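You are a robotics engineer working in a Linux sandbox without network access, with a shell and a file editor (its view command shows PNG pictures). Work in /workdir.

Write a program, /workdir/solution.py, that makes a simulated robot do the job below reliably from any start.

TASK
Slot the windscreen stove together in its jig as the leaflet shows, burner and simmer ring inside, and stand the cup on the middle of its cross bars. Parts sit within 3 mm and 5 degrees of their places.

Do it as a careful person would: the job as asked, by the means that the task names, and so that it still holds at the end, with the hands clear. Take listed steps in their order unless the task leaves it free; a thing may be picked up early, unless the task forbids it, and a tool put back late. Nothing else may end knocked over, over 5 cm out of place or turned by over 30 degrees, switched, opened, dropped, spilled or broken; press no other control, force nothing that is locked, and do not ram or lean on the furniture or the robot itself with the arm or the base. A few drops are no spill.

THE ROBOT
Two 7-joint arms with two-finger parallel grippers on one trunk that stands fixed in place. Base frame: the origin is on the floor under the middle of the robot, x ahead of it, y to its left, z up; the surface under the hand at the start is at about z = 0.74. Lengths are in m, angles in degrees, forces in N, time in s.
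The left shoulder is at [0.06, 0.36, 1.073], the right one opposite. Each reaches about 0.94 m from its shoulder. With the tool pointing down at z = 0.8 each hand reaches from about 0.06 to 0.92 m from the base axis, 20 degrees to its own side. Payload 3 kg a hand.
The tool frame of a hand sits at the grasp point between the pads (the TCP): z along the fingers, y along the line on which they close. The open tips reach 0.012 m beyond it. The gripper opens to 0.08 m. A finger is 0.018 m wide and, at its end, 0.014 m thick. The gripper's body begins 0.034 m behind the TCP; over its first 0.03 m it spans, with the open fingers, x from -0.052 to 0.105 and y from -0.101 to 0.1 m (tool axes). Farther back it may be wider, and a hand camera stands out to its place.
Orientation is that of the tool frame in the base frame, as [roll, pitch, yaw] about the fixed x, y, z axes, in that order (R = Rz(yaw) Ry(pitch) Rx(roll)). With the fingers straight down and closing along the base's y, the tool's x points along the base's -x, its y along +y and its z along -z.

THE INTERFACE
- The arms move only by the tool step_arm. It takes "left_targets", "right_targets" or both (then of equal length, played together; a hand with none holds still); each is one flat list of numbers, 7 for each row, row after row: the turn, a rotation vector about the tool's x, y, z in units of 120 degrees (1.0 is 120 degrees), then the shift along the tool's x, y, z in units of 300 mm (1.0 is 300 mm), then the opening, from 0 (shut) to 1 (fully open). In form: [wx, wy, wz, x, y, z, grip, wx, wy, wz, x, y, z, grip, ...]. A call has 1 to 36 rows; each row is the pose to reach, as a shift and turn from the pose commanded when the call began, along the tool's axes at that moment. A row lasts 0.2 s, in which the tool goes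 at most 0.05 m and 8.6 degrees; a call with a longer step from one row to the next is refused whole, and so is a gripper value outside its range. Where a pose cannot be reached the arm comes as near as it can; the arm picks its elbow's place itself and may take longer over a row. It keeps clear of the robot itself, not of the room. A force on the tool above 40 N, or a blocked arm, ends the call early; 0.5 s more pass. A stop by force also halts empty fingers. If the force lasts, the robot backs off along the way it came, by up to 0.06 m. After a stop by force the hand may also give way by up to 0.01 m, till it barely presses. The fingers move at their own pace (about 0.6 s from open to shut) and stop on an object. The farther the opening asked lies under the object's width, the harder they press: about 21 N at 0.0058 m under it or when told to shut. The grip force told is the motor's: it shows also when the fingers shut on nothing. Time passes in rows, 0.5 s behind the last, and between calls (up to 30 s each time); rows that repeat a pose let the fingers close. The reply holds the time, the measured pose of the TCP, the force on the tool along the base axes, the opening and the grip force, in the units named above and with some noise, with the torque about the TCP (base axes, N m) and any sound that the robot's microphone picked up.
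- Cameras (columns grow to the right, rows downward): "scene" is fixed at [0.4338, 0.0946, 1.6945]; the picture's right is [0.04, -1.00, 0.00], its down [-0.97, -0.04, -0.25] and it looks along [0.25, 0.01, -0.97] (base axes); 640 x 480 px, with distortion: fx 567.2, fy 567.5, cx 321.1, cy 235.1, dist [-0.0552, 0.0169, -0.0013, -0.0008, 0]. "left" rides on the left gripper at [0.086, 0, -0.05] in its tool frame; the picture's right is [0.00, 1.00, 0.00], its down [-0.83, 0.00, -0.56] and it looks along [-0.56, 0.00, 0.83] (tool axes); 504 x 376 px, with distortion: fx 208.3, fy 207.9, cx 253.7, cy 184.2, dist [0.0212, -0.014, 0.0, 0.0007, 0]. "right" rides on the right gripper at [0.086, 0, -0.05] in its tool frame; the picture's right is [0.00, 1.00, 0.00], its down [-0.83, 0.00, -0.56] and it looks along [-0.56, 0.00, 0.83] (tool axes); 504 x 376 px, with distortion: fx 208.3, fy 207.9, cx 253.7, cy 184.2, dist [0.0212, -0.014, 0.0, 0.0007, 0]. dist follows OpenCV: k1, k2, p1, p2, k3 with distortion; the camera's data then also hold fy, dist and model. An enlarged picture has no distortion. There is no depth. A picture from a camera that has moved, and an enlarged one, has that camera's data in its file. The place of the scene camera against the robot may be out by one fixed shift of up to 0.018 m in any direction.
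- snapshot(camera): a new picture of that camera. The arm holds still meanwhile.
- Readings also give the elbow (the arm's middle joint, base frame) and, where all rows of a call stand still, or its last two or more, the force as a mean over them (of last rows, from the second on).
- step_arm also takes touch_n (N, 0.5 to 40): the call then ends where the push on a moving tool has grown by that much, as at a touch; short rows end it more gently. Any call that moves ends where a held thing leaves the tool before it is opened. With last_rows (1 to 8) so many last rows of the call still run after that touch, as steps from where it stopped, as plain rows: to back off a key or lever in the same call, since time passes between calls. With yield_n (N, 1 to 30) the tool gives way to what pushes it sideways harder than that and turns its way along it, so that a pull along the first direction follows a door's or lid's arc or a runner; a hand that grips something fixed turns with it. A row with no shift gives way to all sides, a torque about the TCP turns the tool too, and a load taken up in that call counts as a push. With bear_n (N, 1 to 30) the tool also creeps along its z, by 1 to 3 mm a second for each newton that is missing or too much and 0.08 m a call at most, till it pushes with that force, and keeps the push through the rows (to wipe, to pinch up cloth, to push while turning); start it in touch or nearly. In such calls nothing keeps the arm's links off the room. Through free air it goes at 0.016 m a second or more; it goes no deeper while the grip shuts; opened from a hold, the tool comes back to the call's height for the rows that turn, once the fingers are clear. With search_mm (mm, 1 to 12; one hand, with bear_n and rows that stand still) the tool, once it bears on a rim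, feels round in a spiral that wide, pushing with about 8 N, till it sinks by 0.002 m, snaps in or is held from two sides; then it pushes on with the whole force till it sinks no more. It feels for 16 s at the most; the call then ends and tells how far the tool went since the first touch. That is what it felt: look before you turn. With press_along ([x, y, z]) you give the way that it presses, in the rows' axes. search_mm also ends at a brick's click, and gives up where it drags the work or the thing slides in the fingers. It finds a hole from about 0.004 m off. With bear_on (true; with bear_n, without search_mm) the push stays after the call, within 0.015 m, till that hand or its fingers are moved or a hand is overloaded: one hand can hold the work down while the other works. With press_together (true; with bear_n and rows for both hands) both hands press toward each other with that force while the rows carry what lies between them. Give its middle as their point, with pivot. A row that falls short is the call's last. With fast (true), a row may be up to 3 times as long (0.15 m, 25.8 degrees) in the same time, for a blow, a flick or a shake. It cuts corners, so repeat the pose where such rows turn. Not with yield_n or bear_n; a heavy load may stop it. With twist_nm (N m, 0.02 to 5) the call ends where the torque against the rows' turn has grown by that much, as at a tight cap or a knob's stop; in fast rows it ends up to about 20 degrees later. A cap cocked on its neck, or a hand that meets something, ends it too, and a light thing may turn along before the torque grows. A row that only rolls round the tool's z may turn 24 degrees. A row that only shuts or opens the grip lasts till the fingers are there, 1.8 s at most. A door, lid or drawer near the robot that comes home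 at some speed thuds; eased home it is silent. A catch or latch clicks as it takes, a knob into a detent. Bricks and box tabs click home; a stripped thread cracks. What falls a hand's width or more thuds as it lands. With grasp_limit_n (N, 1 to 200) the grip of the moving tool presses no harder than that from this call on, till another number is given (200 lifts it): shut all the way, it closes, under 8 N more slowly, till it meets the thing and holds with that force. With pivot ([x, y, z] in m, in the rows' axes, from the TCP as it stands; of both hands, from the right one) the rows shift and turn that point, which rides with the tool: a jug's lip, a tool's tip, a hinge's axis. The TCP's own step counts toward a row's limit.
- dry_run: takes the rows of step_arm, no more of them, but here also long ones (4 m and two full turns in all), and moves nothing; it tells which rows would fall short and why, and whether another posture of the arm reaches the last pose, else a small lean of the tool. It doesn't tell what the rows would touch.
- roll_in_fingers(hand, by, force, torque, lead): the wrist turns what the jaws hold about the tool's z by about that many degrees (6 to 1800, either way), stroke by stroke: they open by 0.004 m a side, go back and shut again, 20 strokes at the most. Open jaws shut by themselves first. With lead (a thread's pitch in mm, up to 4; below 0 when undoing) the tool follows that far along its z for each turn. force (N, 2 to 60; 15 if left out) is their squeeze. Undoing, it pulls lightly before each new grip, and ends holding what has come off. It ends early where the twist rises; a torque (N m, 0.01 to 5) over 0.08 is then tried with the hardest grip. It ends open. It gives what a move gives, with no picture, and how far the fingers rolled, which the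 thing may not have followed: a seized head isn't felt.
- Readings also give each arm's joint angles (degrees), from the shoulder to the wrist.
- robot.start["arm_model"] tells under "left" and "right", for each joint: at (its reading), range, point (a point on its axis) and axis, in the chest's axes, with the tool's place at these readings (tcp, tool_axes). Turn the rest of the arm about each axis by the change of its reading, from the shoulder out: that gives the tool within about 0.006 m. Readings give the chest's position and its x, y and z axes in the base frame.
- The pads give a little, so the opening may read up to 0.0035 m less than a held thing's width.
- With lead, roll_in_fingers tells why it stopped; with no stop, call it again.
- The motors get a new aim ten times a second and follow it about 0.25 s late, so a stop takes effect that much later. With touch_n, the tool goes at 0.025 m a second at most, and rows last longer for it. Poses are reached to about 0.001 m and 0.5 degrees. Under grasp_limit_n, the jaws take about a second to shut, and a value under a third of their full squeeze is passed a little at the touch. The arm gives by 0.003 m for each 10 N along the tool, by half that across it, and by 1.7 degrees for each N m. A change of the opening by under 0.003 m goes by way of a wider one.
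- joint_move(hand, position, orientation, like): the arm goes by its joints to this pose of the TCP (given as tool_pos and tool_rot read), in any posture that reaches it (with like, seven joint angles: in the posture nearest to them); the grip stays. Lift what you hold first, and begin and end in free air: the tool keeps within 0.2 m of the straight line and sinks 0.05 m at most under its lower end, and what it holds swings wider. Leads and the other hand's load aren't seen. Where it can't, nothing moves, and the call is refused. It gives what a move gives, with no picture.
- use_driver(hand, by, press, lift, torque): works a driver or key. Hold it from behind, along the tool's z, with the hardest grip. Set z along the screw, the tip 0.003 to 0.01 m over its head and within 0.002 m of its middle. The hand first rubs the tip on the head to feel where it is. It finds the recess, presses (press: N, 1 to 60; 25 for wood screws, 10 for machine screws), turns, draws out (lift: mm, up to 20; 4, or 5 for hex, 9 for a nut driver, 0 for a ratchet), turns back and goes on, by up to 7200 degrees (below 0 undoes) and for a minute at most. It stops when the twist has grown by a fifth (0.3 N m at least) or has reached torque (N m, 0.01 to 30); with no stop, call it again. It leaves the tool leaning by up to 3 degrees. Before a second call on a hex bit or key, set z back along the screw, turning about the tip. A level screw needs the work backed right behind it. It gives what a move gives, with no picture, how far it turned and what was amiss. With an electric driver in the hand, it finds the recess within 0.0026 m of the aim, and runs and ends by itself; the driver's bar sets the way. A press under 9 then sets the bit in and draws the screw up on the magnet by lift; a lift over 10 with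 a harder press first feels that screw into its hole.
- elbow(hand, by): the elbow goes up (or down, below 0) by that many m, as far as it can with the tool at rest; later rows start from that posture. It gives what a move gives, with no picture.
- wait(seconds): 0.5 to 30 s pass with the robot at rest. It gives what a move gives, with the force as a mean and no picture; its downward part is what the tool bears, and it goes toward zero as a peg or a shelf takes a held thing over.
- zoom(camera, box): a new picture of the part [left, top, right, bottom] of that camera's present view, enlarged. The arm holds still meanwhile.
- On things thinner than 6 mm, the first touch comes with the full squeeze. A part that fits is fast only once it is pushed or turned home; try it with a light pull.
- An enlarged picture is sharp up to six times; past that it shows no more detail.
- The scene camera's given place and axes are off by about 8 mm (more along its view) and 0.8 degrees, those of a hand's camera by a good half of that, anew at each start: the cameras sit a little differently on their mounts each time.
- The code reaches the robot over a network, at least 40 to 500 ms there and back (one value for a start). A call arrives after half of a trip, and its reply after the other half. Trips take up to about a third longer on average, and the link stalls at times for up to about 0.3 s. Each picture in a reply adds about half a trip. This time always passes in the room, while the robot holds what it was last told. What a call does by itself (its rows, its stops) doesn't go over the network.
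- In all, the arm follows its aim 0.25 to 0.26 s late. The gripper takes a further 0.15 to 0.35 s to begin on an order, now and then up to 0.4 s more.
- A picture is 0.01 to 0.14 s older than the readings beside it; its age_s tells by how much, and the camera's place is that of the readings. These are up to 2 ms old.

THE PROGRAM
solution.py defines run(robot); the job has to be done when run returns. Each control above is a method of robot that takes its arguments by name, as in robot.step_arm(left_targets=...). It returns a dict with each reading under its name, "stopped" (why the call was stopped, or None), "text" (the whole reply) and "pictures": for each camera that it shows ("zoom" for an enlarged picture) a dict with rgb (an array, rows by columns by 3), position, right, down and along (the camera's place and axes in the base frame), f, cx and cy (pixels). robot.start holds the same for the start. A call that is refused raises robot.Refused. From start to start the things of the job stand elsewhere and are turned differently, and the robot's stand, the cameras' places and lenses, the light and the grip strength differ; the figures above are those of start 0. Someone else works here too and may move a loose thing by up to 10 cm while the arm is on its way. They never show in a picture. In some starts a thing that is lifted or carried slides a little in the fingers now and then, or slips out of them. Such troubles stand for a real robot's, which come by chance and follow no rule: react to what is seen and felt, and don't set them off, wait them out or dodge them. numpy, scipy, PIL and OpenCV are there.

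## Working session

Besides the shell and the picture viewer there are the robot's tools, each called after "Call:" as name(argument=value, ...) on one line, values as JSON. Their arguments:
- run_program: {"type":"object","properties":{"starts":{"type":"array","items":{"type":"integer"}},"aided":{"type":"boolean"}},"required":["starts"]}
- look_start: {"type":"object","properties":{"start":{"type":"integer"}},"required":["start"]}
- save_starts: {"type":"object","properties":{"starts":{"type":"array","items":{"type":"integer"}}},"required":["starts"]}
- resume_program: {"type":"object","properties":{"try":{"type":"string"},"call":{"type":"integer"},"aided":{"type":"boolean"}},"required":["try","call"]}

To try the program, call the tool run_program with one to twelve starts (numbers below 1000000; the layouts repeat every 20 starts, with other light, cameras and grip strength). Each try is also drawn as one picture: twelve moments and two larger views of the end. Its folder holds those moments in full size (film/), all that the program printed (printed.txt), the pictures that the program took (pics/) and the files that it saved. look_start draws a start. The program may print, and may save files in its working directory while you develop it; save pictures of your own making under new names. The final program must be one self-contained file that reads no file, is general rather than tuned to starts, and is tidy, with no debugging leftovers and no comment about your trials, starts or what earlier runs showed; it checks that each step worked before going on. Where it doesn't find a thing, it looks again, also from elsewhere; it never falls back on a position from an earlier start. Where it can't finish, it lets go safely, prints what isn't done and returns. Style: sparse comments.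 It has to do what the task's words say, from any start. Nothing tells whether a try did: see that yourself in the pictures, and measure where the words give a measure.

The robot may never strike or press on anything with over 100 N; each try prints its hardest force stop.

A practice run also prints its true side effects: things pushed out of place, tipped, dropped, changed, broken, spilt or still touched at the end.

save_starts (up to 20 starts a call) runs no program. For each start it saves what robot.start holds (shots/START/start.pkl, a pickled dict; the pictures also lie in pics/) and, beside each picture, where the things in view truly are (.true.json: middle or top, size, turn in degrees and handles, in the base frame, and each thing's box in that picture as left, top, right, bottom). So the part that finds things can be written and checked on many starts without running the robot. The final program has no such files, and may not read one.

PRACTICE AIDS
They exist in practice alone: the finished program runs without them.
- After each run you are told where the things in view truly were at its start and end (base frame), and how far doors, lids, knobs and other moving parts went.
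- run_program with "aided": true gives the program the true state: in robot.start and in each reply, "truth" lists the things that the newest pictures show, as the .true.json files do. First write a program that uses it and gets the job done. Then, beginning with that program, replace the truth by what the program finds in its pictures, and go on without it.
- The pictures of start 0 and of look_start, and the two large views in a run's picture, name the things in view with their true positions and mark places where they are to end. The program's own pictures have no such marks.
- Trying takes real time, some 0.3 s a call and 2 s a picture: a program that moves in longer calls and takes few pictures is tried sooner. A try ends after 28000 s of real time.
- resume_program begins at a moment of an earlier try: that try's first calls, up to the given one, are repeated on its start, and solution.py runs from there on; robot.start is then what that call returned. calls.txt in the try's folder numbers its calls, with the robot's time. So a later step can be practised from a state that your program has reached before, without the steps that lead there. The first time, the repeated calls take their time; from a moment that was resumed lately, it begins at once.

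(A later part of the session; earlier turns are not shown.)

```bash
cd /workdir; cat src/d_arms.py src/e_plan.py
```

```text
# ---------------------------------------------------------------- arms

DOWN = frame(np.diag([-1.0, 1, -1]))
TIP, FULL_WIDTH = 12 * MM, 80 * MM
TRAVEL_Z = BOARD_Z + 0.175
HAND_BODY = [Box(-19, 19, -102, 102, -112, -34), Box(-52, -30, -18, 18, -82, -45), Box(73, 111, -16, 16, -84, -49),
             Box(19, 80, -8, 8, -99, -68), Box(-46, 46, -46, 46, -170, -110)]


def fingers(width):
    w = width / MM / 2
    return [box for s in (-1, 1) for box in (Box(-9, 9, s * w, s * (w + 14), -6, 12),
                                             Box(-11, 11, s * (w + 4), s * (w + 26), -34, -6))]


@functools.lru_cache(64)
def hand_skin(width):
    return np.concatenate([box.skin(4 * MM) for box in fingers(width)] + [box.skin(7 * MM) for box in HAND_BODY])


def tool(p, heading, pitch=0.0):
    """The tool at p, its camera looking toward `heading`, its fingers leaning that way by `pitch`."""
    return shift(*p) @ turn(Z, heading) @ turn(Y, -pitch) @ DOWN


def viewpoint(point, heading, elevation, distance=0.25):
    """A tool pose at travel height or above from which the camera sees the point past the open fingers."""
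    camera, sight = np.array([0.086, 0, -0.05]), turn(Y, -40)[:3, 2]
    T = tool(point, heading, 50 - elevation)
    lowest = (point[2] - TRAVEL_Z - T[2, :3] @ camera) / (T[2, :3] @ sight)
    return T @ shift(*-(camera + sight * max(distance, lowest)))


def lifted(T, z=TRAVEL_Z):
    return shift(z=z - T[2, 3]) @ T if T[2, 3] < z else T


class Link:
    """The robot with its latest readings."""

    def __init__(self, robot):
        self.robot, self.readings = robot, dict(robot.start)

    def call(self, name, **arguments):
        try:
            reply = getattr(self.robot, name)(**arguments)
        except self.robot.Refused as refusal:
            raise Trouble(f'{name} was refused: {refusal}')
        if name != 'dry_run':
            self.readings.update(reply)
        return reply


class Arm:
    """One arm. `aim` is the best guess of the pose last commanded, from which rows count.

    `load` is the part that it holds, `held` that part's pose in the tool's frame and `span` its width in the fingers.
    """

    def __init__(self, link, side):
        self.link, self.side, self.sign = link, side, 1 if side == 'left' else -1
        start = link.robot.start
        chest = frame(np.array(start['chest axes']).T, start['chest position'])
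        self.shoulder = apply(chest, start['arm_model'][side]['point'][1])
        self.aim, self.goal, self.opening = self.pose, self.pose, FULL_WIDTH
        self.lens = View(start['pictures'][side])
        self.mount = inv(self.pose) @ self.lens.T
        self.home = tool(self.shoulder * [1, 1, 0] + [0.3, 0.08 * self.sign, TRAVEL_Z + 0.13], -20 * self.sign)
        self.other = self.load = self.held = self.span = None

    def reading(self, name):
        return np.array(self.link.readings[f'{self.side}_{name}'])

    @property
    def pose(self):
        return frame(Rot.from_euler('xyz', self.reading('tool_rot'), degrees=True).as_matrix(), self.reading('tool_pos'))

    @property
    def width(self):
        return float(self.reading('width'))

    @property
    def holding(self):
        return self.load is not None and max(0.4 * MM, 0.8 * self.span - 2 * MM) < self.width < self.span + 3 * MM

    def coordinates(self, T):
        """Position, lean and heading, the last one unwrapped about the middle of the wrist's range."""
        lean = swing(-Z, T[:3, 2])
        middle = bearing(T[:3, 3] - self.shoulder) - 45 * self.sign
        off = (bearing(-(inv(lean) @ T)[:3, 0]) - middle + 180) % 360 - 180
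        return np.r_[T[:3, 3], untwist(lean)[3:5], middle + off], off

    def strain(self, T):
        """How awkward a pose is for this arm; infinite if it is out of reach."""
        z, out = T[:3, 2], unit((T[:3, 3] - self.shoulder) * [1, 1, 0])
        wrist = T[:3, 3] - 0.207 * z - 0.088 * unit(out - (out @ z) * z)
        stretch, off = np.linalg.norm(wrist - self.shoulder), abs(self.coordinates(T)[1])
        if not 0.22 < stretch < 0.716 or off > 148:
            return np.inf
        return (max(stretch - 0.62, 0.32 - stretch, 0) / 0.07) ** 2 + (off / 130) ** 4

    def path(self, targets, step, angle=8.0):
        poses, last = [], self.aim
        for target in targets:
            a, b = self.coordinates(last)[0], self.coordinates(target)[0]
            turned = abs(b[5] - a[5]) + np.degrees(np.linalg.norm((b - a)[3:5]))
            rows = max(np.linalg.norm((b - a)[:3]) / step, turned / angle)
            if rows > 0.05 or target is targets[-1]:
                for c in np.linspace(a, b, int(rows) + 2)[1:]:
                    poses.append(twist(np.r_[c[:5], 0]) @ turn(Z, c[5]) @ DOWN)
                last = target
        return poses

    def rows(self, poses):
        scale = [np.radians(120)] * 3 + [0.3] * 3
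        return {f'{self.side}_targets': [float(x) for T in poses for x in (
            *np.roll(untwist(inv(self.aim) @ T), 3) / scale, self.opening / FULL_WIDTH)]}

    def make_room(self, targets):
        """Sends the other arm home if it is in the way."""
        there = self.other.pose[:2, 3]
        P = np.array([T[:2, 3] for T in [self.aim] + self.path(targets, 0.05, 360)])
        gaps = np.linalg.norm(P - there, axis=1)
        if np.min((P[:, 1] - there[1]) * self.sign) < 0.1 or gaps.min() < min(0.24, gaps[0] - 0.01):
            self.other.go_home()

    def reaches(self, *targets, alone=False):
        """Whether the arm can pass these poses, if need be once an empty arm has gone home."""
        if not alone:
            self.make_room(targets)
        verdict = self.link.call('dry_run', **self.rows(self.path(targets, 0.15, 30)[:36]))['text']
        hindered = self.other if 'other arm' in verdict else self
        if 'short' in verdict and not alone and hindered.load is None and hindered.goal is not hindered.home:
            hindered.go_home()
            return self.reaches(*targets, alone=True)
        return 'short' not in verdict

    def play(self, poses, **options):
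        """Runs through the poses, a row each. Tells why it stopped early, if it did."""
        while poses:
            n = min(36, len(poses), *(i for i, T in enumerate(poses) if apart(self.aim, T)[1] > 165))
            reply = self.link.call('step_arm', **self.rows(poses[:n]), **options)
            self.goal, poses = poses[n - 1], poses[n:]
            miss = untwist(inv(self.goal) @ self.pose)
            allowed = (3, 1.5) if 'out of reach' in reply['text'] else (12, 5)
            if reply['stopped'] or np.any(np.abs(miss) > np.repeat(allowed, 3) * MM_DEG):
                self.aim = self.goal = self.pose
                return reply['stopped'] or ('the other arm is in the way' if 'other arm' in reply['text'] else 'it fell short')
            self.aim = self.goal @ twist(0.5 * miss)
        return None

    def move(self, *targets, step=0.045, alone=False):
        poses = self.path(targets, step) + [targets[-1]]
        stopped = self.play(poses)
        if stopped and 'other arm' in stopped and not alone and self.other.load is None:
            self.other.go_home()
            done = np.argmin([np.dot(apart(self.aim, T), (1, 0.003)) for T in poses])
            stopped = self.play(self.path(poses[done:], step) + [targets[-1]])
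        if stopped:
            raise Trouble(f'the {self.side} arm stopped: {stopped}')

    def feel(self, target, step=4 * MM, force=6, slack=2.5 * MM):
        """Moves slowly. A touch may end the way by no more than `slack` too early."""
        stopped = self.play(self.path([target], step), touch_n=force)
        if stopped and apart(self.pose, target)[0] > slack:
            raise Trouble(f'the {self.side} hand met something: {stopped}')

    def settle(self, target, lever, within):
        """Aims again until the points of the tool in `lever` are that near where the target wants them."""
        for _ in range(4):
            if np.linalg.norm((apply(self.pose, lever) - apply(target, lever))[:, :2], axis=1).max() < within:
                break
            self.move(target, step=0.01)

    def travel(self, target, level=TRAVEL_Z, step=0.048, alone=False):
        """Up to a level, across and down."""
        if np.allclose(self.goal, target, atol=2e-3) and (self.load or abs(self.width - self.opening) < 0.01):
            return
        stops = [lifted(self.aim, level), lifted(target, level), target]
        if not alone:
            self.make_room(stops)
        self.move(*stops, step=step, alone=alone)

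    def go_home(self):
        self.travel(self.home, alone=True)

    def set_opening(self, opening):
        self.opening = float(np.clip(opening, 0, FULL_WIDTH))
        self.play([self.aim] * 2)

    def withdraw(self):
        """Lets go of anything, backs away along the fingers and goes home."""
        if apart(self.aim, self.home)[0] > 0.01:
            self.set_opening(self.width + 12 * MM)
            self.play(self.path([self.aim @ shift(z=-0.09)], 0.015))
            self.move(lifted(self.aim), alone=True)
        self.opening = FULL_WIDTH
        self.go_home()

    def view(self, picture):
        view = View(picture, self.pose @ self.mount)
        view.arm, view.tool = self, self.pose
        view.hands = [(HAND_BODY[:1] + fingers(self.width), self.pose),
                      (HAND_BODY + fingers(self.other.width), self.other.pose)]
        return view

    def snapshot(self):
        return self.view(self.link.call('snapshot', camera=self.side)['pictures'][self.side])

    def look(self, point, radius):
        """An enlarged picture of what lies within the radius of a point."""
        q = apply(inv(self.pose @ self.mount), point)
        depth, size = max(q[2], 0.02), self.lens.size
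        half = size * np.clip(radius * np.linalg.norm(q) / depth ** 2 * self.lens.f[1] / size[1], 1 / 12, 0.49)
        middle = np.clip(q[:2] / depth * self.lens.f + self.lens.c, half, size - half)
        box = [int(round(x)) for x in (*(middle - half), *(middle + half))]
        return self.view(self.link.call('zoom', camera=self.side, box=box)['pictures']['zoom'])


# ---------------------------------------------------------------- grasps
# A hold lists the tool poses, in the part's frame, that are the same hold. A station rates a hold for an arm
# at one stage of the handling and tells which of these poses suits best. A grasp has one such pose for each station.

OPEN_TO_TAKE, OPEN_TO_LEAVE, APPROACH = 16 * MM, 10 * MM, 50 * MM
MEETING = np.array([0.47, 0, TRAVEL_Z + 0.05])
Hold = collections.namedtuple('Hold', 'cost span alike')
Grasp = collections.namedtuple('Grasp', 'cost arm span tools')


def crowding(T, width, things, leeway=0.0):
    """How tight the room is for the hand at T; infinite if it would touch something."""
    P = hand_skin(min(width, FULL_WIDTH))
    margin = np.interp(P[:, 2], [-0.034, -0.006], [3 * MM, 1 * MM]) - leeway
    P, cost = apply(T, P), 0.0
    for solids, pose in things:
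        Q, hand, slack = apply(inv(pose), P), apply(inv(pose), T[:3, 3]), np.inf
        for solid in solids:
            if solid.distance(hand) < 0.19 and solid.distance(Q[::16]).min() < 0.04:
                slack = min(slack, np.min(solid.distance(Q) - margin))
        if slack < 0:
            return np.inf
        cost += np.exp(-slack / (4 * MM))
    return cost


def gap(P, things, but=()):
    """The least distance from any of the points to any of the things."""
    return min(solid.distance(apply(inv(pose), P)).min() for solids, pose in things for solid in solids if solid not in but)


def pinch(part, x, z, pitch, cost):
    """The hold across a part's thickness or diameter with the fingertips at (x, z)."""
    T = tool((x, 0, z), 0, pitch) @ shift(z=-TIP)
    return Hold(cost, part.width, [S @ T for S in part.turns])


def top_holds(part):
    """Holds from above, with which a part can be built in."""
    plate = isinstance(part, Plate)
    offsets = [(x, abs(x) / 25 + (x == 0) * 9 * part.crossed) for x in (0, 16, -16, 29, -29)] if plate else [(0, 0)]
    pitches = [0] + [p * sign for p in (8, 15, 21, 26, 31) + (() if plate else (37, 44, 52)) for sign in (1, -1)]
    return [pinch(part, x * MM, part.height - part.depth * share, pitch, cost + (pitch / 22) ** 2 + 6 * (1 - share))
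            for (x, cost), pitch, share in itertools.product(offsets, pitches, (1, 0.8, 0.62, 0.45))]


def side_holds(part):
    """Holds from below and from the sides, for a part that has fallen over."""
    holds = [Hold(cost, span, [part.flip @ T for T in alike]) for cost, span, alike in top_holds(part)]
    for pitch, sign in itertools.product(range(45, 136, 15), (1, -1)):
        if isinstance(part, Round):
            holds.append(pinch(part, sign * 8 * MM, part.height / 2, sign * pitch, 1))
        else:
            holds += [pinch(part, -sign * 33 * MM, z, sign * pitch, 1.5) for z in np.linspace(0, part.height, 5)[1:4]]
    return holds


def edge_holds(part):
    """Holds on both long edges of a plate as it lies."""
    if isinstance(part, Round) or abs(part.pose[2, 1]) < 0.4:
        return []
    holds, length, normal = [], part.pose[:3, 0], part.pose[:3, 1] * np.sign(part.pose[2, 1])
    level = unit(Z - (Z @ length) * length)
    slope = between(level, normal)
    for follow, x, pitch, deep, sign in itertools.product((0, 0.5, 1) if slope > 4 else (0,), (0, 18, -18, 30, -30, 41, -41),
                                                          (0, 10, -10, 20, -20, 30, -30), (5, 1.5, -1.2), (1, -1)):
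        up, skew = unit(level * (1 - follow) + normal * follow), np.radians(slope * (1 - follow))
        if skew < 0.45:
            tip = apply(part.pose, part.middle + X * x * MM) - up * (part.height / 2 * np.sin(skew) + deep * MM)
            T = frame(np.array([length * sign, np.cross(length * sign, up), -up]).T, tip) @ turn(Y, pitch)
            T = frame(p=up * 9 * MM * abs(np.sin(np.radians(pitch)))) @ T @ shift(z=-TIP)
            cost = 1 + abs(abs(x) - 30) / 25 + (pitch / 14) ** 2 + (5 - deep) / 6 + 3 * skew
            holds.append(Hold(cost, part.height * np.cos(skew), [inv(part.pose) @ T]))
    return holds


def presses(part):
    """Shut fingers set on a part as it lies."""
    spots = [apply(part.pose, part.middle + X * x * MM) + Z * MM for x in (0, 25, -25, 42, -42)]
    if isinstance(part, Round):
        spots = [np.r_[part.centre[:2] - (back, 0), apply(part.pose, part.points)[:, 2].max()] for back in (0, 0.013)]
    return [Hold(np.linalg.norm(spot - spots[0]) / 0.03 + (pitch / 22) ** 2, 0,
                 [inv(part.pose) @ tool(spot + Z * 6 * MM, heading, pitch) @ shift(z=-TIP)])
            for spot, pitch, heading in itertools.product(spots, (0, 14, -14, 27, -27, 38, -38), range(0, 360, 15))]


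def at_rest(pose, things, room, part=None, leeway=0.0):
    """The station at which a part lies at a pose, with the fingers that much wider than the hold."""
    around = things + ([(part.solids, pose)] if part else [])

    def rate(arm, hold):
        best, width = (np.inf, None), hold.span + room
        tools = [(pose @ T, T) for T in hold.alike if (pose @ T)[2, 2] < -0.45]
        for strain, i in sorted((max(arm.strain(W), arm.strain(lifted(W))), i) for i, (W, _) in enumerate(tools)):
            if strain >= best[0] - 0.3:
                break
            W, T = tools[i]
            cost = crowding(W, width, around, leeway)
            if strain + cost < best[0]:
                cost = max(cost, crowding(W @ shift(z=-0.03), width, around, leeway),
                           crowding(W, hold.span, things, leeway), crowding(shift(z=0.03) @ W, width, things, leeway))
            best = (strain + cost, T) if strain + cost < best[0] else best
        return best
    return rate


def meetings(giver, mine, theirs):
    """Poses in mid-air, with their costs and the best first, at which two hands can both hold a part."""
    across, middle, found = unit(theirs[:3, 2] - mine[:3, 2]), (mine[:3, 3] + theirs[:3, 3]) / 2, []
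    lined_up = swing(across, Y * giver.sign) @ shift(*-middle)
    for azimuth, roll in itertools.product((0, 25, -25), range(0, 360, 20)):
        pose = shift(*MEETING) @ turn(Z, azimuth) @ turn(Y, roll) @ lined_up
        A, B = pose @ mine, pose @ theirs
        if max(A[2, 2], B[2, 2]) < 0.05:
            found.append((giver.strain(A) + giver.other.strain(B) + A[2, 2] + B[2, 2] + 2 + abs(azimuth) / 60, pose))
    return sorted((f for f in found if np.isfinite(f[0])), key=lambda f: f[0])


def in_hand(part, grip, span):
    """The station at which the other hand, at `grip`, has the part."""
    giver = [(HAND_BODY + fingers(min(span + OPEN_TO_TAKE, FULL_WIDTH)), grip @ shift(z=-back)) for back in (0, 0.03)]

    def rate(arm, hold):
        width, free = hold.span + OPEN_TO_TAKE, []
        for T in hold.alike:
            if between(T[:3, 2], grip[:3, 2]) > 60 and np.isfinite(crowding(T, width, [(part.solids, np.eye(4))])):
                cost = crowding(T, width, giver, -3 * MM)
                if np.isfinite(cost):
                    free.append((2 * max(cost, crowding(T @ shift(z=-0.03), width, giver, -3 * MM)), T))
        rated = [(cost + meeting, T) for cost, T in sorted(free, key=lambda f: f[0])[:4]
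                 for meeting, _ in meetings(arm.other, grip, T)[:1]]
        return min(rated, key=lambda r: r[0], default=(np.inf, None))
    return rate


def plan(holds, arms, *stations):
    """The grasps that work at all stations, best first."""
    tie = itertools.count()
    queue = sorted((hold.cost, next(tie), arm, hold, []) for hold in holds for arm in arms)
    while queue:
        cost, _, arm, hold, tools = heapq.heappop(queue)
        if len(tools) == len(stations):
            yield Grasp(cost, arm, hold.span, tools)
            continue
        extra, T = stations[len(tools)](arm, hold)
        if np.isfinite(extra):
            heapq.heappush(queue, (cost + extra, next(tie), arm, hold, tools + [T]))


def passing(giver, part, grip, span, put, again=True):
    """The other hand's grasp of a held part: one that suits the station `put`, or one from which to pass it back."""
    station = in_hand(part, grip, span)
    grasp = next(plan(top_holds(part), [giver.other], put, station), None)
    if grasp is None and again:
        for spare in itertools.islice(plan(side_holds(part), [giver.other], station), 8):
            back = passing(giver.other, part, spare.tools[-1], spare.span, put, False)
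            if back:
                return spare._replace(cost=spare.cost + back.cost)
    return grasp


def levelled(part, T, steep=0.6):
    """A part at T, turned about its middle by the least that lets it rest on a level."""
    axis = T[:3, 1 if isinstance(part, Plate) else 2]
    rest = Z * np.copysign(1, axis[2]) if abs(axis[2]) >= steep else unit(axis * [1, 1, 0])
    return turned_about(apply(T, part.middle), swing(axis, rest)) @ T


def squeezed(part, held, span):
    """A part's pose in the tool's frame once the fingers have lined it up."""
    for axis in (2,) if isinstance(part, Round) else (0,) if span > 0.01 else (0, 2):
        held = swing(held[:3, axis], unit(held[:3, axis] * [1, 0, 1])) @ held
    return shift(y=-apply(held, part.middle)[1]) @ held
```

```bash
cd /workdir; cat src/f_scene.py src/g_hands.py
```

```text
# ---------------------------------------------------------------- finding things

class Bench:
    """What is known of the board and the parts, and the ways to find it out."""
    SEEN, NEAR, WIDE = 0.52, 0.035, 0.15

    def __init__(self, robot):
        self.link = Link(robot)
        self.arms = left, right = Arm(self.link, 'left'), Arm(self.link, 'right')
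        left.other, right.other = right, left
        self.kit = make_kit()
        self.board, self.setbacks, self.chance = None, 0, np.random.default_rng(0)
        self.overviews = [View(picture) for picture in robot.start['pictures'].values()]

    def screens(self, *without):
        """What may hide a part."""
        parts = [(p.solids, p.pose) for p in self.kit if p.pose is not None and p not in without]
        return [([BOARD] + RACK_BLOCKS + JIG, self.board), (FLOOR, self.board)] + parts

    @property
    def backdrop(self):
        return [([LEAFLET] + BACK_ROW, self.board)]

    def obstacles(self, *without):
        return [([TABLE], self.board)] + self.backdrop + self.screens(*without)

    def surveys(self):
        """Ever more wide pictures of the table: first from where the cameras are."""
        def pictures():
            scene = self.link.call('snapshot', camera='scene')['pictures']['scene']
            return [arm.snapshot() for arm in self.arms] + [View(scene)]

        yield pictures()
        for x, y, heading in ((0.5, 0.2, 0), (0.35, 0.25, 0), (0.6, 0.4, -70), (0.45, 0.25, 60)):
            for arm in self.arms:
                arm.travel(tool((x, y * arm.sign, TRAVEL_Z + 0.12), heading * arm.sign, -10))
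            yield pictures()

    def find_board(self):
        first = [View(self.link.robot.start['pictures'][arm.side]) for arm in self.arms]
        for views in itertools.chain([first], self.surveys()):
            self.board, match = match_board(views[:2])
            if match > 0.4 and self.calibrate():
                for part in self.kit:
                    if isinstance(part, Plate):
                        part.pose = self.board @ part.rack
                        part.whereabouts = part.centre
                return
        raise Trouble('the jig was not found')

    def calibrate(self):
        """Finds the board's pose and the mounts of both hand cameras from views all round the jig."""
        fits, spread = [], (9, 9, 4, 1, 1, 2.5)
        for arm in self.arms:
            for heading, elevation, distance in ((35, 40, 0.25), (-10, 58, 0.25), (-95, 44, 0.25), (-50, 32, 0.42)):
                centre = self.board[:3, 3]
                stand = viewpoint(centre, heading * arm.sign, elevation, distance)
                if np.isfinite(arm.strain(stand)):
                    arm.travel(stand)
                    fit = Fit([arm.look(centre, 0.085)], FLOOR + JIG, self.board, spread)
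                    if fit.score > self.SEEN and not any(f.score > self.SEEN for f in fits):
                        self.board, spread = shift(*fit.T[:2, 3], BOARD_Z) @ turn(Z, bearing(fit.T[:3, 0])), (5, 5, 4, 1, 1, 1)
                    fits.append(fit)
        views = [fit.views[0] for fit in fits]
        board, mounts = self.board, {arm: arm.mount for arm in self.arms}
        scale = np.array([[20, 20, 3, 0.03, 0.03, 5]] + [[3, 3, 3, 0.4, 0.4, 0.4]] * 2) * MM_DEG

        def poses(x):
            B, *M = (twist(v) for v in x.reshape(3, 6) * scale)
            return board @ B, {arm: mounts[arm] @ m for arm, m in zip(self.arms, M)}

        def residuals(x):
            B, M = poses(x)
            return np.concatenate([x] + [W @ untwist(seen @ inv(view.tool @ M[view.arm]) @ B) for view, seen, W in found])

        for last in (False, True):
            noise = np.diag((np.array([0.1, 0.1, 0.1, 0.05, 0.05, 0.05]) * MM_DEG) ** 2)
            found = [(fit.views[0], inv(fit.T) @ fit.views[0].T, np.linalg.inv(np.linalg.cholesky(fit.covariance + noise)))
                     for fit in fits if fit.score > self.SEEN]
            if any(sum(view.arm is arm for view, _, _ in found) < 3 for arm in self.arms):
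                return False
            self.board, fitted = poses(least_squares(residuals, np.zeros(18), loss='cauchy', f_scale=3).x)
            for view in views:
                view.T = view.tool @ fitted[view.arm]
            if not last:
                fits = [Fit([view], FLOOR + JIG, self.board, (2, 2, 2, 0.6, 0.6, 0.6)) for view in views]
        for arm in self.arms:
            arm.mount = fitted[arm]
        return True

    def sightings(self, part, view):
        """Places at which patches of its colour suggest a round part, each with a cost."""
        foot, found = BOARD_Z - BOARD_THICK / 2, []
        level = foot + part.paint[:, 2].mean()
        for middle, area in sorted(view.blobs(part.colour), key=lambda blob: -blob[1])[:25]:
            centre = spot = view.on_plane(middle, level)
            x, y, _ = apply(inv(self.board), spot)
            if not -0.5 < x < 0.28 or abs(y) > 0.7:
                continue
            for _ in range(3):
                uv, weights = painted(part, shift(*centre[:2], foot), view)
                if len(uv) < 5:
                    break
                centre = centre + spot - view.on_plane(np.average(uv, 0, weights), level)
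            else:
                depth = (centre - view.eye) @ view.T[:3, 2]
                expected = weights.sum() * 7e-4 * view.f.prod() * np.linalg.norm(centre - view.eye) / depth ** 3
                ratio = np.log(area / expected)
                if -2.5 < ratio < 1.2:
                    cost = abs(ratio) + 2 * (x > 0.18) + 1.5 * self.taken(part, centre, 0.035)
                    found.append((cost, np.r_[centre[:2], foot] + part.middle))
        return found

    def taken(self, part, point, radius):
        """Whether another part is known to be at a point."""
        return any(p is not part and p.pose is not None and np.linalg.norm(p.centre - point) < radius for p in self.kit)

    def guesses(self, part):
        """Places to search for a part, with their radii: where it was, where its colour shows, and all over the table."""
        if part.pose is not None:
            yield part.centre, self.NEAR
        known, tried = part.whereabouts is not None, []
        last = np.r_[(part.whereabouts if known else self.board[:3, 3])[:2], BOARD_Z]
        grid = apply(self.board, [(x, y, 0) for x in (-0.27, -0.1, 0.07) for y in np.linspace(-0.51, 0.51, 7)])
        places = [last] * 2 * known + sorted(grid, key=lambda place: np.linalg.norm(place - last))
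        surveys = itertools.chain([self.overviews] * (not known), self.surveys()) if isinstance(part, Round) else ()
        for place, views in itertools.zip_longest(places, surveys, fillvalue=()):
            found, fresh = [s for view in views for s in self.sightings(part, view)], 0
            for _, centre in sorted(found, key=lambda s: s[0] + known * np.linalg.norm(s[1] - last) / 0.15):
                if fresh < 2 and all(np.linalg.norm(centre - old) > 0.025 for old in tried):
                    fresh += 1
                    tried.append(centre)
                    yield centre, self.NEAR
            yield place, self.WIDE

    def stands(self, part, centre, radius, expected):
        """An arm and those of its poses that show a place well from different sides."""
        wide, screens = radius > self.NEAR, self.screens(part)
        P = centre + np.r_[circle(12), circle(24) * 2] * radius * 0.35 + Z * 5 * MM
        if expected:
            P = apply(expected[0], part.points[::len(part.points) // 60] * 0.9 + part.middle * 0.1)
        best = (np.inf, None, [])
        for arm in self.arms:
            options = []
            for heading, elevation in itertools.product(range(-100, 101, 20), (34, 46, 58, 70)):
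                stand = viewpoint(centre, heading, elevation, max(0.25, 2.6 * radius))
                cost = 0.5 * arm.strain(stand) + abs(elevation - (60 if wide else 46)) / 40 + abs(heading) / 200
                cost += 8 * np.linalg.norm(centre - arm.shoulder) + self.chance.random() * (wide or self.setbacks > 0)
                if np.isfinite(cost):
                    eye = (stand @ arm.mount)[:3, 3]
                    cost += 5 * (1 - unhidden(P, eye, screens).mean())
                    if expected and isinstance(part, Plate):
                        cost += 2 * (1 - abs(unit(eye - centre) @ expected[0][:3, 1]))
                    options.append((cost, heading, stand))
            for some in itertools.combinations(options, 2 + wide):
                cost = sum(o[0] for o in some) + sum(abs(b[1] - a[1] - 80) / 30 for a, b in zip(some, some[1:]))
                if cost / len(some) < best[0]:
                    order = 1 if apart(some[0][2], arm.aim)[1] < apart(some[-1][2], arm.aim)[1] else -1
                    best = (cost / len(some), arm, [o[2] for o in some[::order]])
        return best[1:]

    def study(self, part, centre, radius, expected=()):
        """The part's pose, if a look from several sides shows it at an expected pose or within the radius of a place."""
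        arm, stands = self.stands(part, centre, radius, expected)
        views, others = [], self.screens(part)
        for stand in stands:
            with contextlib.suppress(Trouble):
                arm.travel(stand)
            views.append(arm.look(centre, max(part.reach + 0.024, 1.1 * radius)))
        if not views:
            return None

        def fits(starts, sigma):
            for T in starts:
                fit = Fit(views, part.solids, T, sigma, T @ shift(*part.middle), others)
                paint = paint_match(part, fit.T, views, others) if isinstance(part, Round) else None
                if fit.score > self.SEEN and (paint is None or paint > 0.12):
                    if not self.taken(part, apply(fit.T, part.middle), 8 * MM):
                        yield fit

        found = list(fits(expected, (3, 1.2, 1, 2.5, 1, 1) if isinstance(part, Plate) else (3, 3, 2, 4, 4, 0)))
        if all(fit.score < part.sure for fit in found):
            starts = search(part, scatter(part, centre, radius), views, others, self.backdrop)
            found += fits(starts + [T @ part.flip for T in starts], (2, 2, 2, 3, 3, 2 * isinstance(part, Plate)))
        return max(found, key=lambda fit: fit.merit).T if found else None

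    def find(self, part, patience=None):
        """Looks for a part in at most that many places. Tells whether it was found."""
        for k, (centre, radius) in enumerate(itertools.islice(self.guesses(part), patience)):
            T = self.study(part, centre, radius, [part.pose] if k == 0 and part.pose is not None else [])
            if T is not None and radius > self.NEAR:
                T = self.study(part, apply(T, part.middle), self.NEAR, [T, T @ part.flip])
            if T is not None:
                part.pose = T
                part.whereabouts = part.centre
                return True
        return False


# ---------------------------------------------------------------- handling

class Hands(Bench):
    """The ways to take, carry, pass on and set down a part."""

    def first_in_reach(self, grasps, *poses):
        """The first grasp for which the arm says that it reaches the part at these poses."""
        for grasp in itertools.islice(grasps, 14):
            tools = [pose @ T for pose, T in zip(poses, grasp.tools)]
            if grasp.arm.reaches(*[W for T in tools for W in (lifted(T), T, lifted(T))]):
                return grasp
        return None

    def approach(self, arm, target):
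        """Travels to a pose; below the tops of the parts the hand goes by touch."""
        lowest = apply(target, hand_skin(arm.opening))[:, 2].min()
        clear = lifted(target, target[2, 3] + BOARD_Z + 0.07 - lowest)
        arm.travel(clear)
        if clear is not target:
            arm.feel(target, 5 * MM)

    def grip(self, arm, part, pose, span):
        """Shuts the fingers on a part that is at a pose."""
        held = squeezed(part, inv(arm.pose) @ pose, span)
        arm.set_opening(0)
        arm.load, arm.held, arm.span = part, held, span
        if not arm.holding:
            arm.load = None
            raise Trouble(f'the fingers missed the {part.name}')

    def pick(self, part, grasp):
        arm, target = grasp.arm, part.pose @ grasp.tools[0]
        arm.opening = min(grasp.span + OPEN_TO_TAKE, FULL_WIDTH)
        self.approach(arm, target @ shift(z=-APPROACH))
        view = arm.look(part.centre, part.reach + 0.02)
        if Fit([view], part.solids, part.pose, (1, 1, 1, 1.5, 1, 0.5), others=self.screens(part)).score < 0.4:
            raise Trouble(f'the {part.name} is no longer where it was')
        part.misses += 1
        if grasp.span == part.width:
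            arm.feel(target)
            arm.settle(target, np.zeros((1, 3)), 1.2 * MM)
        else:
            # The edges of a lying plate are caught with the fingertips on whatever it lies on.
            arm.feel(target @ shift(z=-6 * MM))
            arm.feel(target @ shift(z=5 * MM), 0.7 * MM, force=3, slack=8 * MM)
        self.grip(arm, part, part.pose, grasp.span)
        part.pose = None
        arm.feel(shift(z=0.016) @ arm.aim, force=15)
        part.misses = 0

    def carry(self, arm, target):
        """Takes the load across, just high enough to clear everything should it slide to the fingertips."""
        load, hand = apply(arm.held, arm.load.points), hand_skin(arm.span)
        hangs = max(max(arm.load.depth - (load @ T[2, :3]).min(), -(hand @ T[2, :3]).min()) for T in (arm.aim, target))
        far = np.linalg.norm((target - arm.aim)[:2, 3]) > 0.04 or apart(target, arm.aim)[1] > 20
        arm.travel(target, max(target[2, 3], far * (BOARD_Z + 0.076 + hangs)), step=0.035)

    def watch(self, arm, point):
        """Sets the other arm where its camera sees a place from the side."""
        watcher, sides = arm.other, collections.deque([(52, 0.43), (72, 0.46), (35, 0.5), (90, 0.48)])
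        sides.rotate(-(self.setbacks // 2 % 2))
        stands = [viewpoint(point + Z * 0.07, heading * arm.sign, 32, distance) for heading, distance in sides]
        if not any(np.allclose(watcher.goal, stand, atol=2e-3) for stand in stands):
            within = (S for S in stands if np.isfinite(watcher.strain(S)) and watcher.reaches(S, alone=True))
            watcher.travel(next(within, watcher.home), alone=True)

    def both_views(self, part, T, around=0.01):
        """The part from both hands; while the floor plate lies open, the views are lined up on it."""
        views = [arm.look(apply(T, part.middle), part.reach + around) for arm in self.arms]
        if not any(p.placed and isinstance(p, Plate) for p in self.kit):
            others = self.screens(part)[2:] + [(part.solids, T)]
            for view in views:
                fit = Fit([view], FLOOR, self.board, (0.4, 0.4, 0.4, 0.1, 0.1, 0.1), view.T, others)
                if fit.score > 0.65 and fit.count > 80:
                    view.T = self.board @ inv(fit.T) @ view.T
        return views

    def measure(self, arm):
        """Finds how the load sits in the fingers. Tells whether that is much as was thought."""
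        part, before, others = arm.load, arm.held, self.screens()

        def fit(held, spread):
            sigma = (spread, 0.5, spread, 0.7 if arm.span == part.width else 3, 1.5 * spread, 0.5)
            return Fit(views, part.solids, arm.pose @ held, sigma, arm.pose, others)

        if not arm.holding:
            raise Trouble(f'the {part.name} has slipped out of the fingers')
        views = self.both_views(part, arm.pose @ before)
        best = fit(before, 2)
        if best.score < part.sure:
            views, n = self.both_views(part, shift(z=-0.012) @ arm.pose @ before, 0.03), 40000
            moves = self.chance.normal(size=(n, 6)) * [8, 0.5, 8, 2, 35, 1] * MM_DEG * self.chance.choice([0.2, 1], (n, 1))
            pool = arm.pose @ twist(moves) @ before @ shift(*part.middle)
            pool[:, 2, 3] -= self.chance.uniform(0, part.depth, n)
            slid = [min((inv(arm.pose) @ T @ S for S in part.turns), key=lambda held: apart(held, before)[1])
                    for T in search(part, pool, views, others)]
            best = max((fit(squeezed(part, held, arm.span), 2.5) for held in [before] + slid), key=lambda f: f.merit)
        if best.score < self.SEEN:
            raise Trouble(f'the {part.name} is not seen in the fingers')
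        arm.held = inv(arm.pose) @ best.T
        return np.all(np.less(part.change(before, arm.held), (5 * MM, 6)))

    def hand_over(self, giver, goal):
        """Passes the load to the other hand in mid-air."""
        part, taker = giver.load, giver.other
        put = at_rest(goal, self.obstacles(), OPEN_TO_LEAVE, part)
        for _ in range(3):
            grasp = passing(giver, part, inv(giver.held), giver.span, put)
            taker.go_home()
            for _, pose in meetings(giver, inv(giver.held), grasp.tools[-1])[:10] if grasp else ():
                way = [pose @ grasp.tools[-1] @ shift(z=-back) for back in (0.17, 0.1, 0)]
                if giver.reaches(lifted(giver.aim), pose @ inv(giver.held), alone=True):
                    self.carry(giver, pose @ inv(giver.held))
                    if taker.reaches(*way, alone=True):
                        break
            else:
                raise Trouble(f'the {part.name} cannot be passed to the other hand')
            taker.opening = min(grasp.span + OPEN_TO_TAKE + 6 * MM, FULL_WIDTH)
            taker.move(*way[:2], alone=True)
            if self.measure(giver):
                break
            taker.move(way[0], alone=True)
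        else:
            raise Trouble(f'the {part.name} keeps sliding in the fingers')
        pose = giver.pose @ giver.held
        target = pose @ grasp.tools[-1]
        taker.move(target @ shift(z=-APPROACH), step=0.02, alone=True)
        taker.feel(target, force=5)
        taker.settle(target, np.array([X, -X]) * 0.02, 0.8 * MM)
        self.grip(taker, part, pose, grasp.span)
        giver.load = None
        giver.withdraw()
        return taker

    def suits(self, arm, goal):
        """The turn of the goal at which the arm can set its load down as it holds it, if there is one."""
        put = at_rest(goal, self.obstacles(), OPEN_TO_LEAVE, leeway=2 * MM)
        holds = [Hold(0, arm.span, [S @ inv(arm.held)]) for S in arm.load.turns]
        grasp = self.first_in_reach(plan(holds, [arm], put), goal)
        return grasp and goal @ grasp.tools[0] @ arm.held

    def lower(self, arm, place, entry, sinks):
        """Lowers the load by touch, from over `entry` into its place. Tells how far it stays above that."""
        sinks /= MM
        heights = np.r_[np.arange(sinks + 3, max(sinks - 5, 4), -1.2), np.arange(sinks - 5, 4, -3.5), np.arange(3, -3, -0.8)]
        arm.play([frame(p=entry * np.clip(h / max(sinks, 1), 0, 1) + Z * h * MM) @ place @ inv(arm.held) for h in heights],
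                 touch_n=6)
        if not arm.holding:
            raise Trouble(f'the {arm.load.name} has slipped out of the fingers')
        return (arm.pose @ arm.held)[2, 3] - place[2, 3]

    def let_go(self, arm, room=OPEN_TO_LEAVE):
        part, arm.load = arm.load, None
        part.pose = arm.pose @ arm.held
        part.whereabouts = part.centre
        arm.set_opening(arm.span + room)
        arm.move(shift(z=0.04) @ arm.aim, step=0.012)
        arm.opening = FULL_WIDTH
        arm.move(lifted(arm.aim))

    def put(self, arm, goal, site, entry=np.zeros(3), sinks=0.0):
        """Sets the load down at its goal while the other hand watches the site. Tells which arm did it."""
        part, place = arm.load, None
        nudges = [np.zeros(3)] * 2 + list(circle(4) * 1.2 * MM)

        def over(height):
            return frame(p=entry + nudges[0] + Z * (sinks + height)) @ place @ inv(arm.held)

        for _ in range(12):
            if place is None:
                place = self.suits(arm, goal)
                if place is None:
                    arm = self.hand_over(arm, goal)
                    continue
                self.carry(arm, over(max(part.depth + 6 * MM, 0.026)))
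            self.watch(arm, site)
            if not self.measure(arm):
                place = None
                continue
            arm.move(over(5 * MM), step=0.01)
            arm.settle(over(5 * MM), apply(arm.held, part.feet), 0.7 * MM)
            above = self.lower(arm, place, entry + nudges[0], sinks)
            if abs(above) < 2.2 * MM:
                arm.settle(shift(z=above + 0.2 * MM) @ place @ inv(arm.held), apply(arm.held, part.feet), 0.9 * MM)
                self.let_go(arm)
                return arm
            arm.move(shift(z=over(0.015)[2, 3] - arm.pose[2, 3]) @ arm.pose, step=8 * MM)
            if len(nudges) == 1:
                break
            nudges.pop(0)
        raise Trouble(f'the {part.name} does not go in')

    def free_spots(self, *without):
        """Level places on the board, the farthest from the parts first."""
        others = np.concatenate([apply(p.pose, p.points[::8]) for p in self.kit if p.pose is not None and p not in without])
        spots = [self.board @ shift(x, y) for x in (-0.095, -0.06) for y in np.arange(-0.21, 0.22, 0.035) if abs(y) > 0.13]
        return sorted(spots, key=lambda T: -np.linalg.norm(others - T[:3, 3], axis=1).min())

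    def lay_down(self, arm):
        """Sets the load down by touch on a free part of the board."""
        for spot in self.free_spots():
            T = tool(spot[:3, 3] + Z * 0.19, bearing(spot[:3, 3] - arm.shoulder))
            above = levelled(arm.load, T @ arm.held) @ inv(arm.held)
            below = shift(z=BOARD_Z - 2 * MM - above[2, 3]) @ above
            if np.isfinite(arm.strain(below)) and arm.reaches(lifted(arm.aim), above, below):
                arm.travel(above, step=0.03)
                arm.play(arm.path([below], 3 * MM), touch_n=4)
                return self.let_go(arm, 0.03)
        raise Trouble(f'there is no place to set the {arm.load.name} down')

    def clearings(self, part):
        """Level poses to which a part can be drawn in a straight line, the best first."""
        things, found = self.obstacles(part), []
        lying = levelled(part, part.pose, 0 if isinstance(part, Plate) else 0.6)
        P = apply(part.pose, part.points[::2]) + Z * MM
        touching = min(gap(P, things), 0) - 0.5 * MM
        for way in circle(16):
            for distance in np.arange(0.004, 0.15, 0.004):
                if gap(P + way * distance, things) < touching:
                    break
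                T = shift(*way * distance) @ lying
                on_board = np.all(np.abs(apply(inv(self.board) @ T, part.middle))[:2] < BOARD.hi[:2] - 0.012)
                T[2, 3] += self.board[2, 3] - BOARD_THICK * (not on_board) - apply(T, part.points)[:, 2].min()
                room = gap(apply(T, part.points[::6]), things, [TABLE] + [BOARD] * int(on_board))
                if room > 3 * MM and distance > 0.015:
                    centre = apply(T, part.middle)
                    strain = min(arm.strain(tool(centre, bearing(centre - arm.shoulder))) for arm in self.arms)
                    found.append((distance / 0.05 + 5 * np.exp(-room / 0.014) + min(strain, 4), T))
        return [T for _, T in sorted(found, key=lambda f: f[0])]

    def drag(self, part):
        """Draws a part that cannot be grasped as it lies to a clear place, under the shut fingers."""
        things = self.obstacles(part)
        for T in self.clearings(part)[:40:4]:
            way = apply(T, part.middle) - part.centre
            poses = part.pose, shift(*way) @ part.pose
            grasp = self.first_in_reach(plan(presses(part), self.arms, *(at_rest(P, things, 0) for P in poses)), *poses)
            if grasp:
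                break
        else:
            raise Trouble(f'there is no way to take the {part.name}')
        arm, start = grasp.arm, part.pose @ grasp.tools[0]
        arm.opening = 0
        self.approach(arm, shift(z=0.03) @ start)
        arm.play(arm.path([shift(z=-0.016) @ start], 1.5 * MM), touch_n=3)
        rows = arm.path([shift(*way[:2]) @ arm.aim], max(3 * MM, np.linalg.norm(way) / 34))
        arm.play(rows, bear_n=5, press_along=[float(x) for x in -arm.aim[2, :3]])
        arm.aim = arm.pose
        part.pose, part.whereabouts, part.misses = T, apply(T, part.middle), 0
        arm.move(lifted(arm.aim), step=0.03)
        arm.opening = FULL_WIDTH
```

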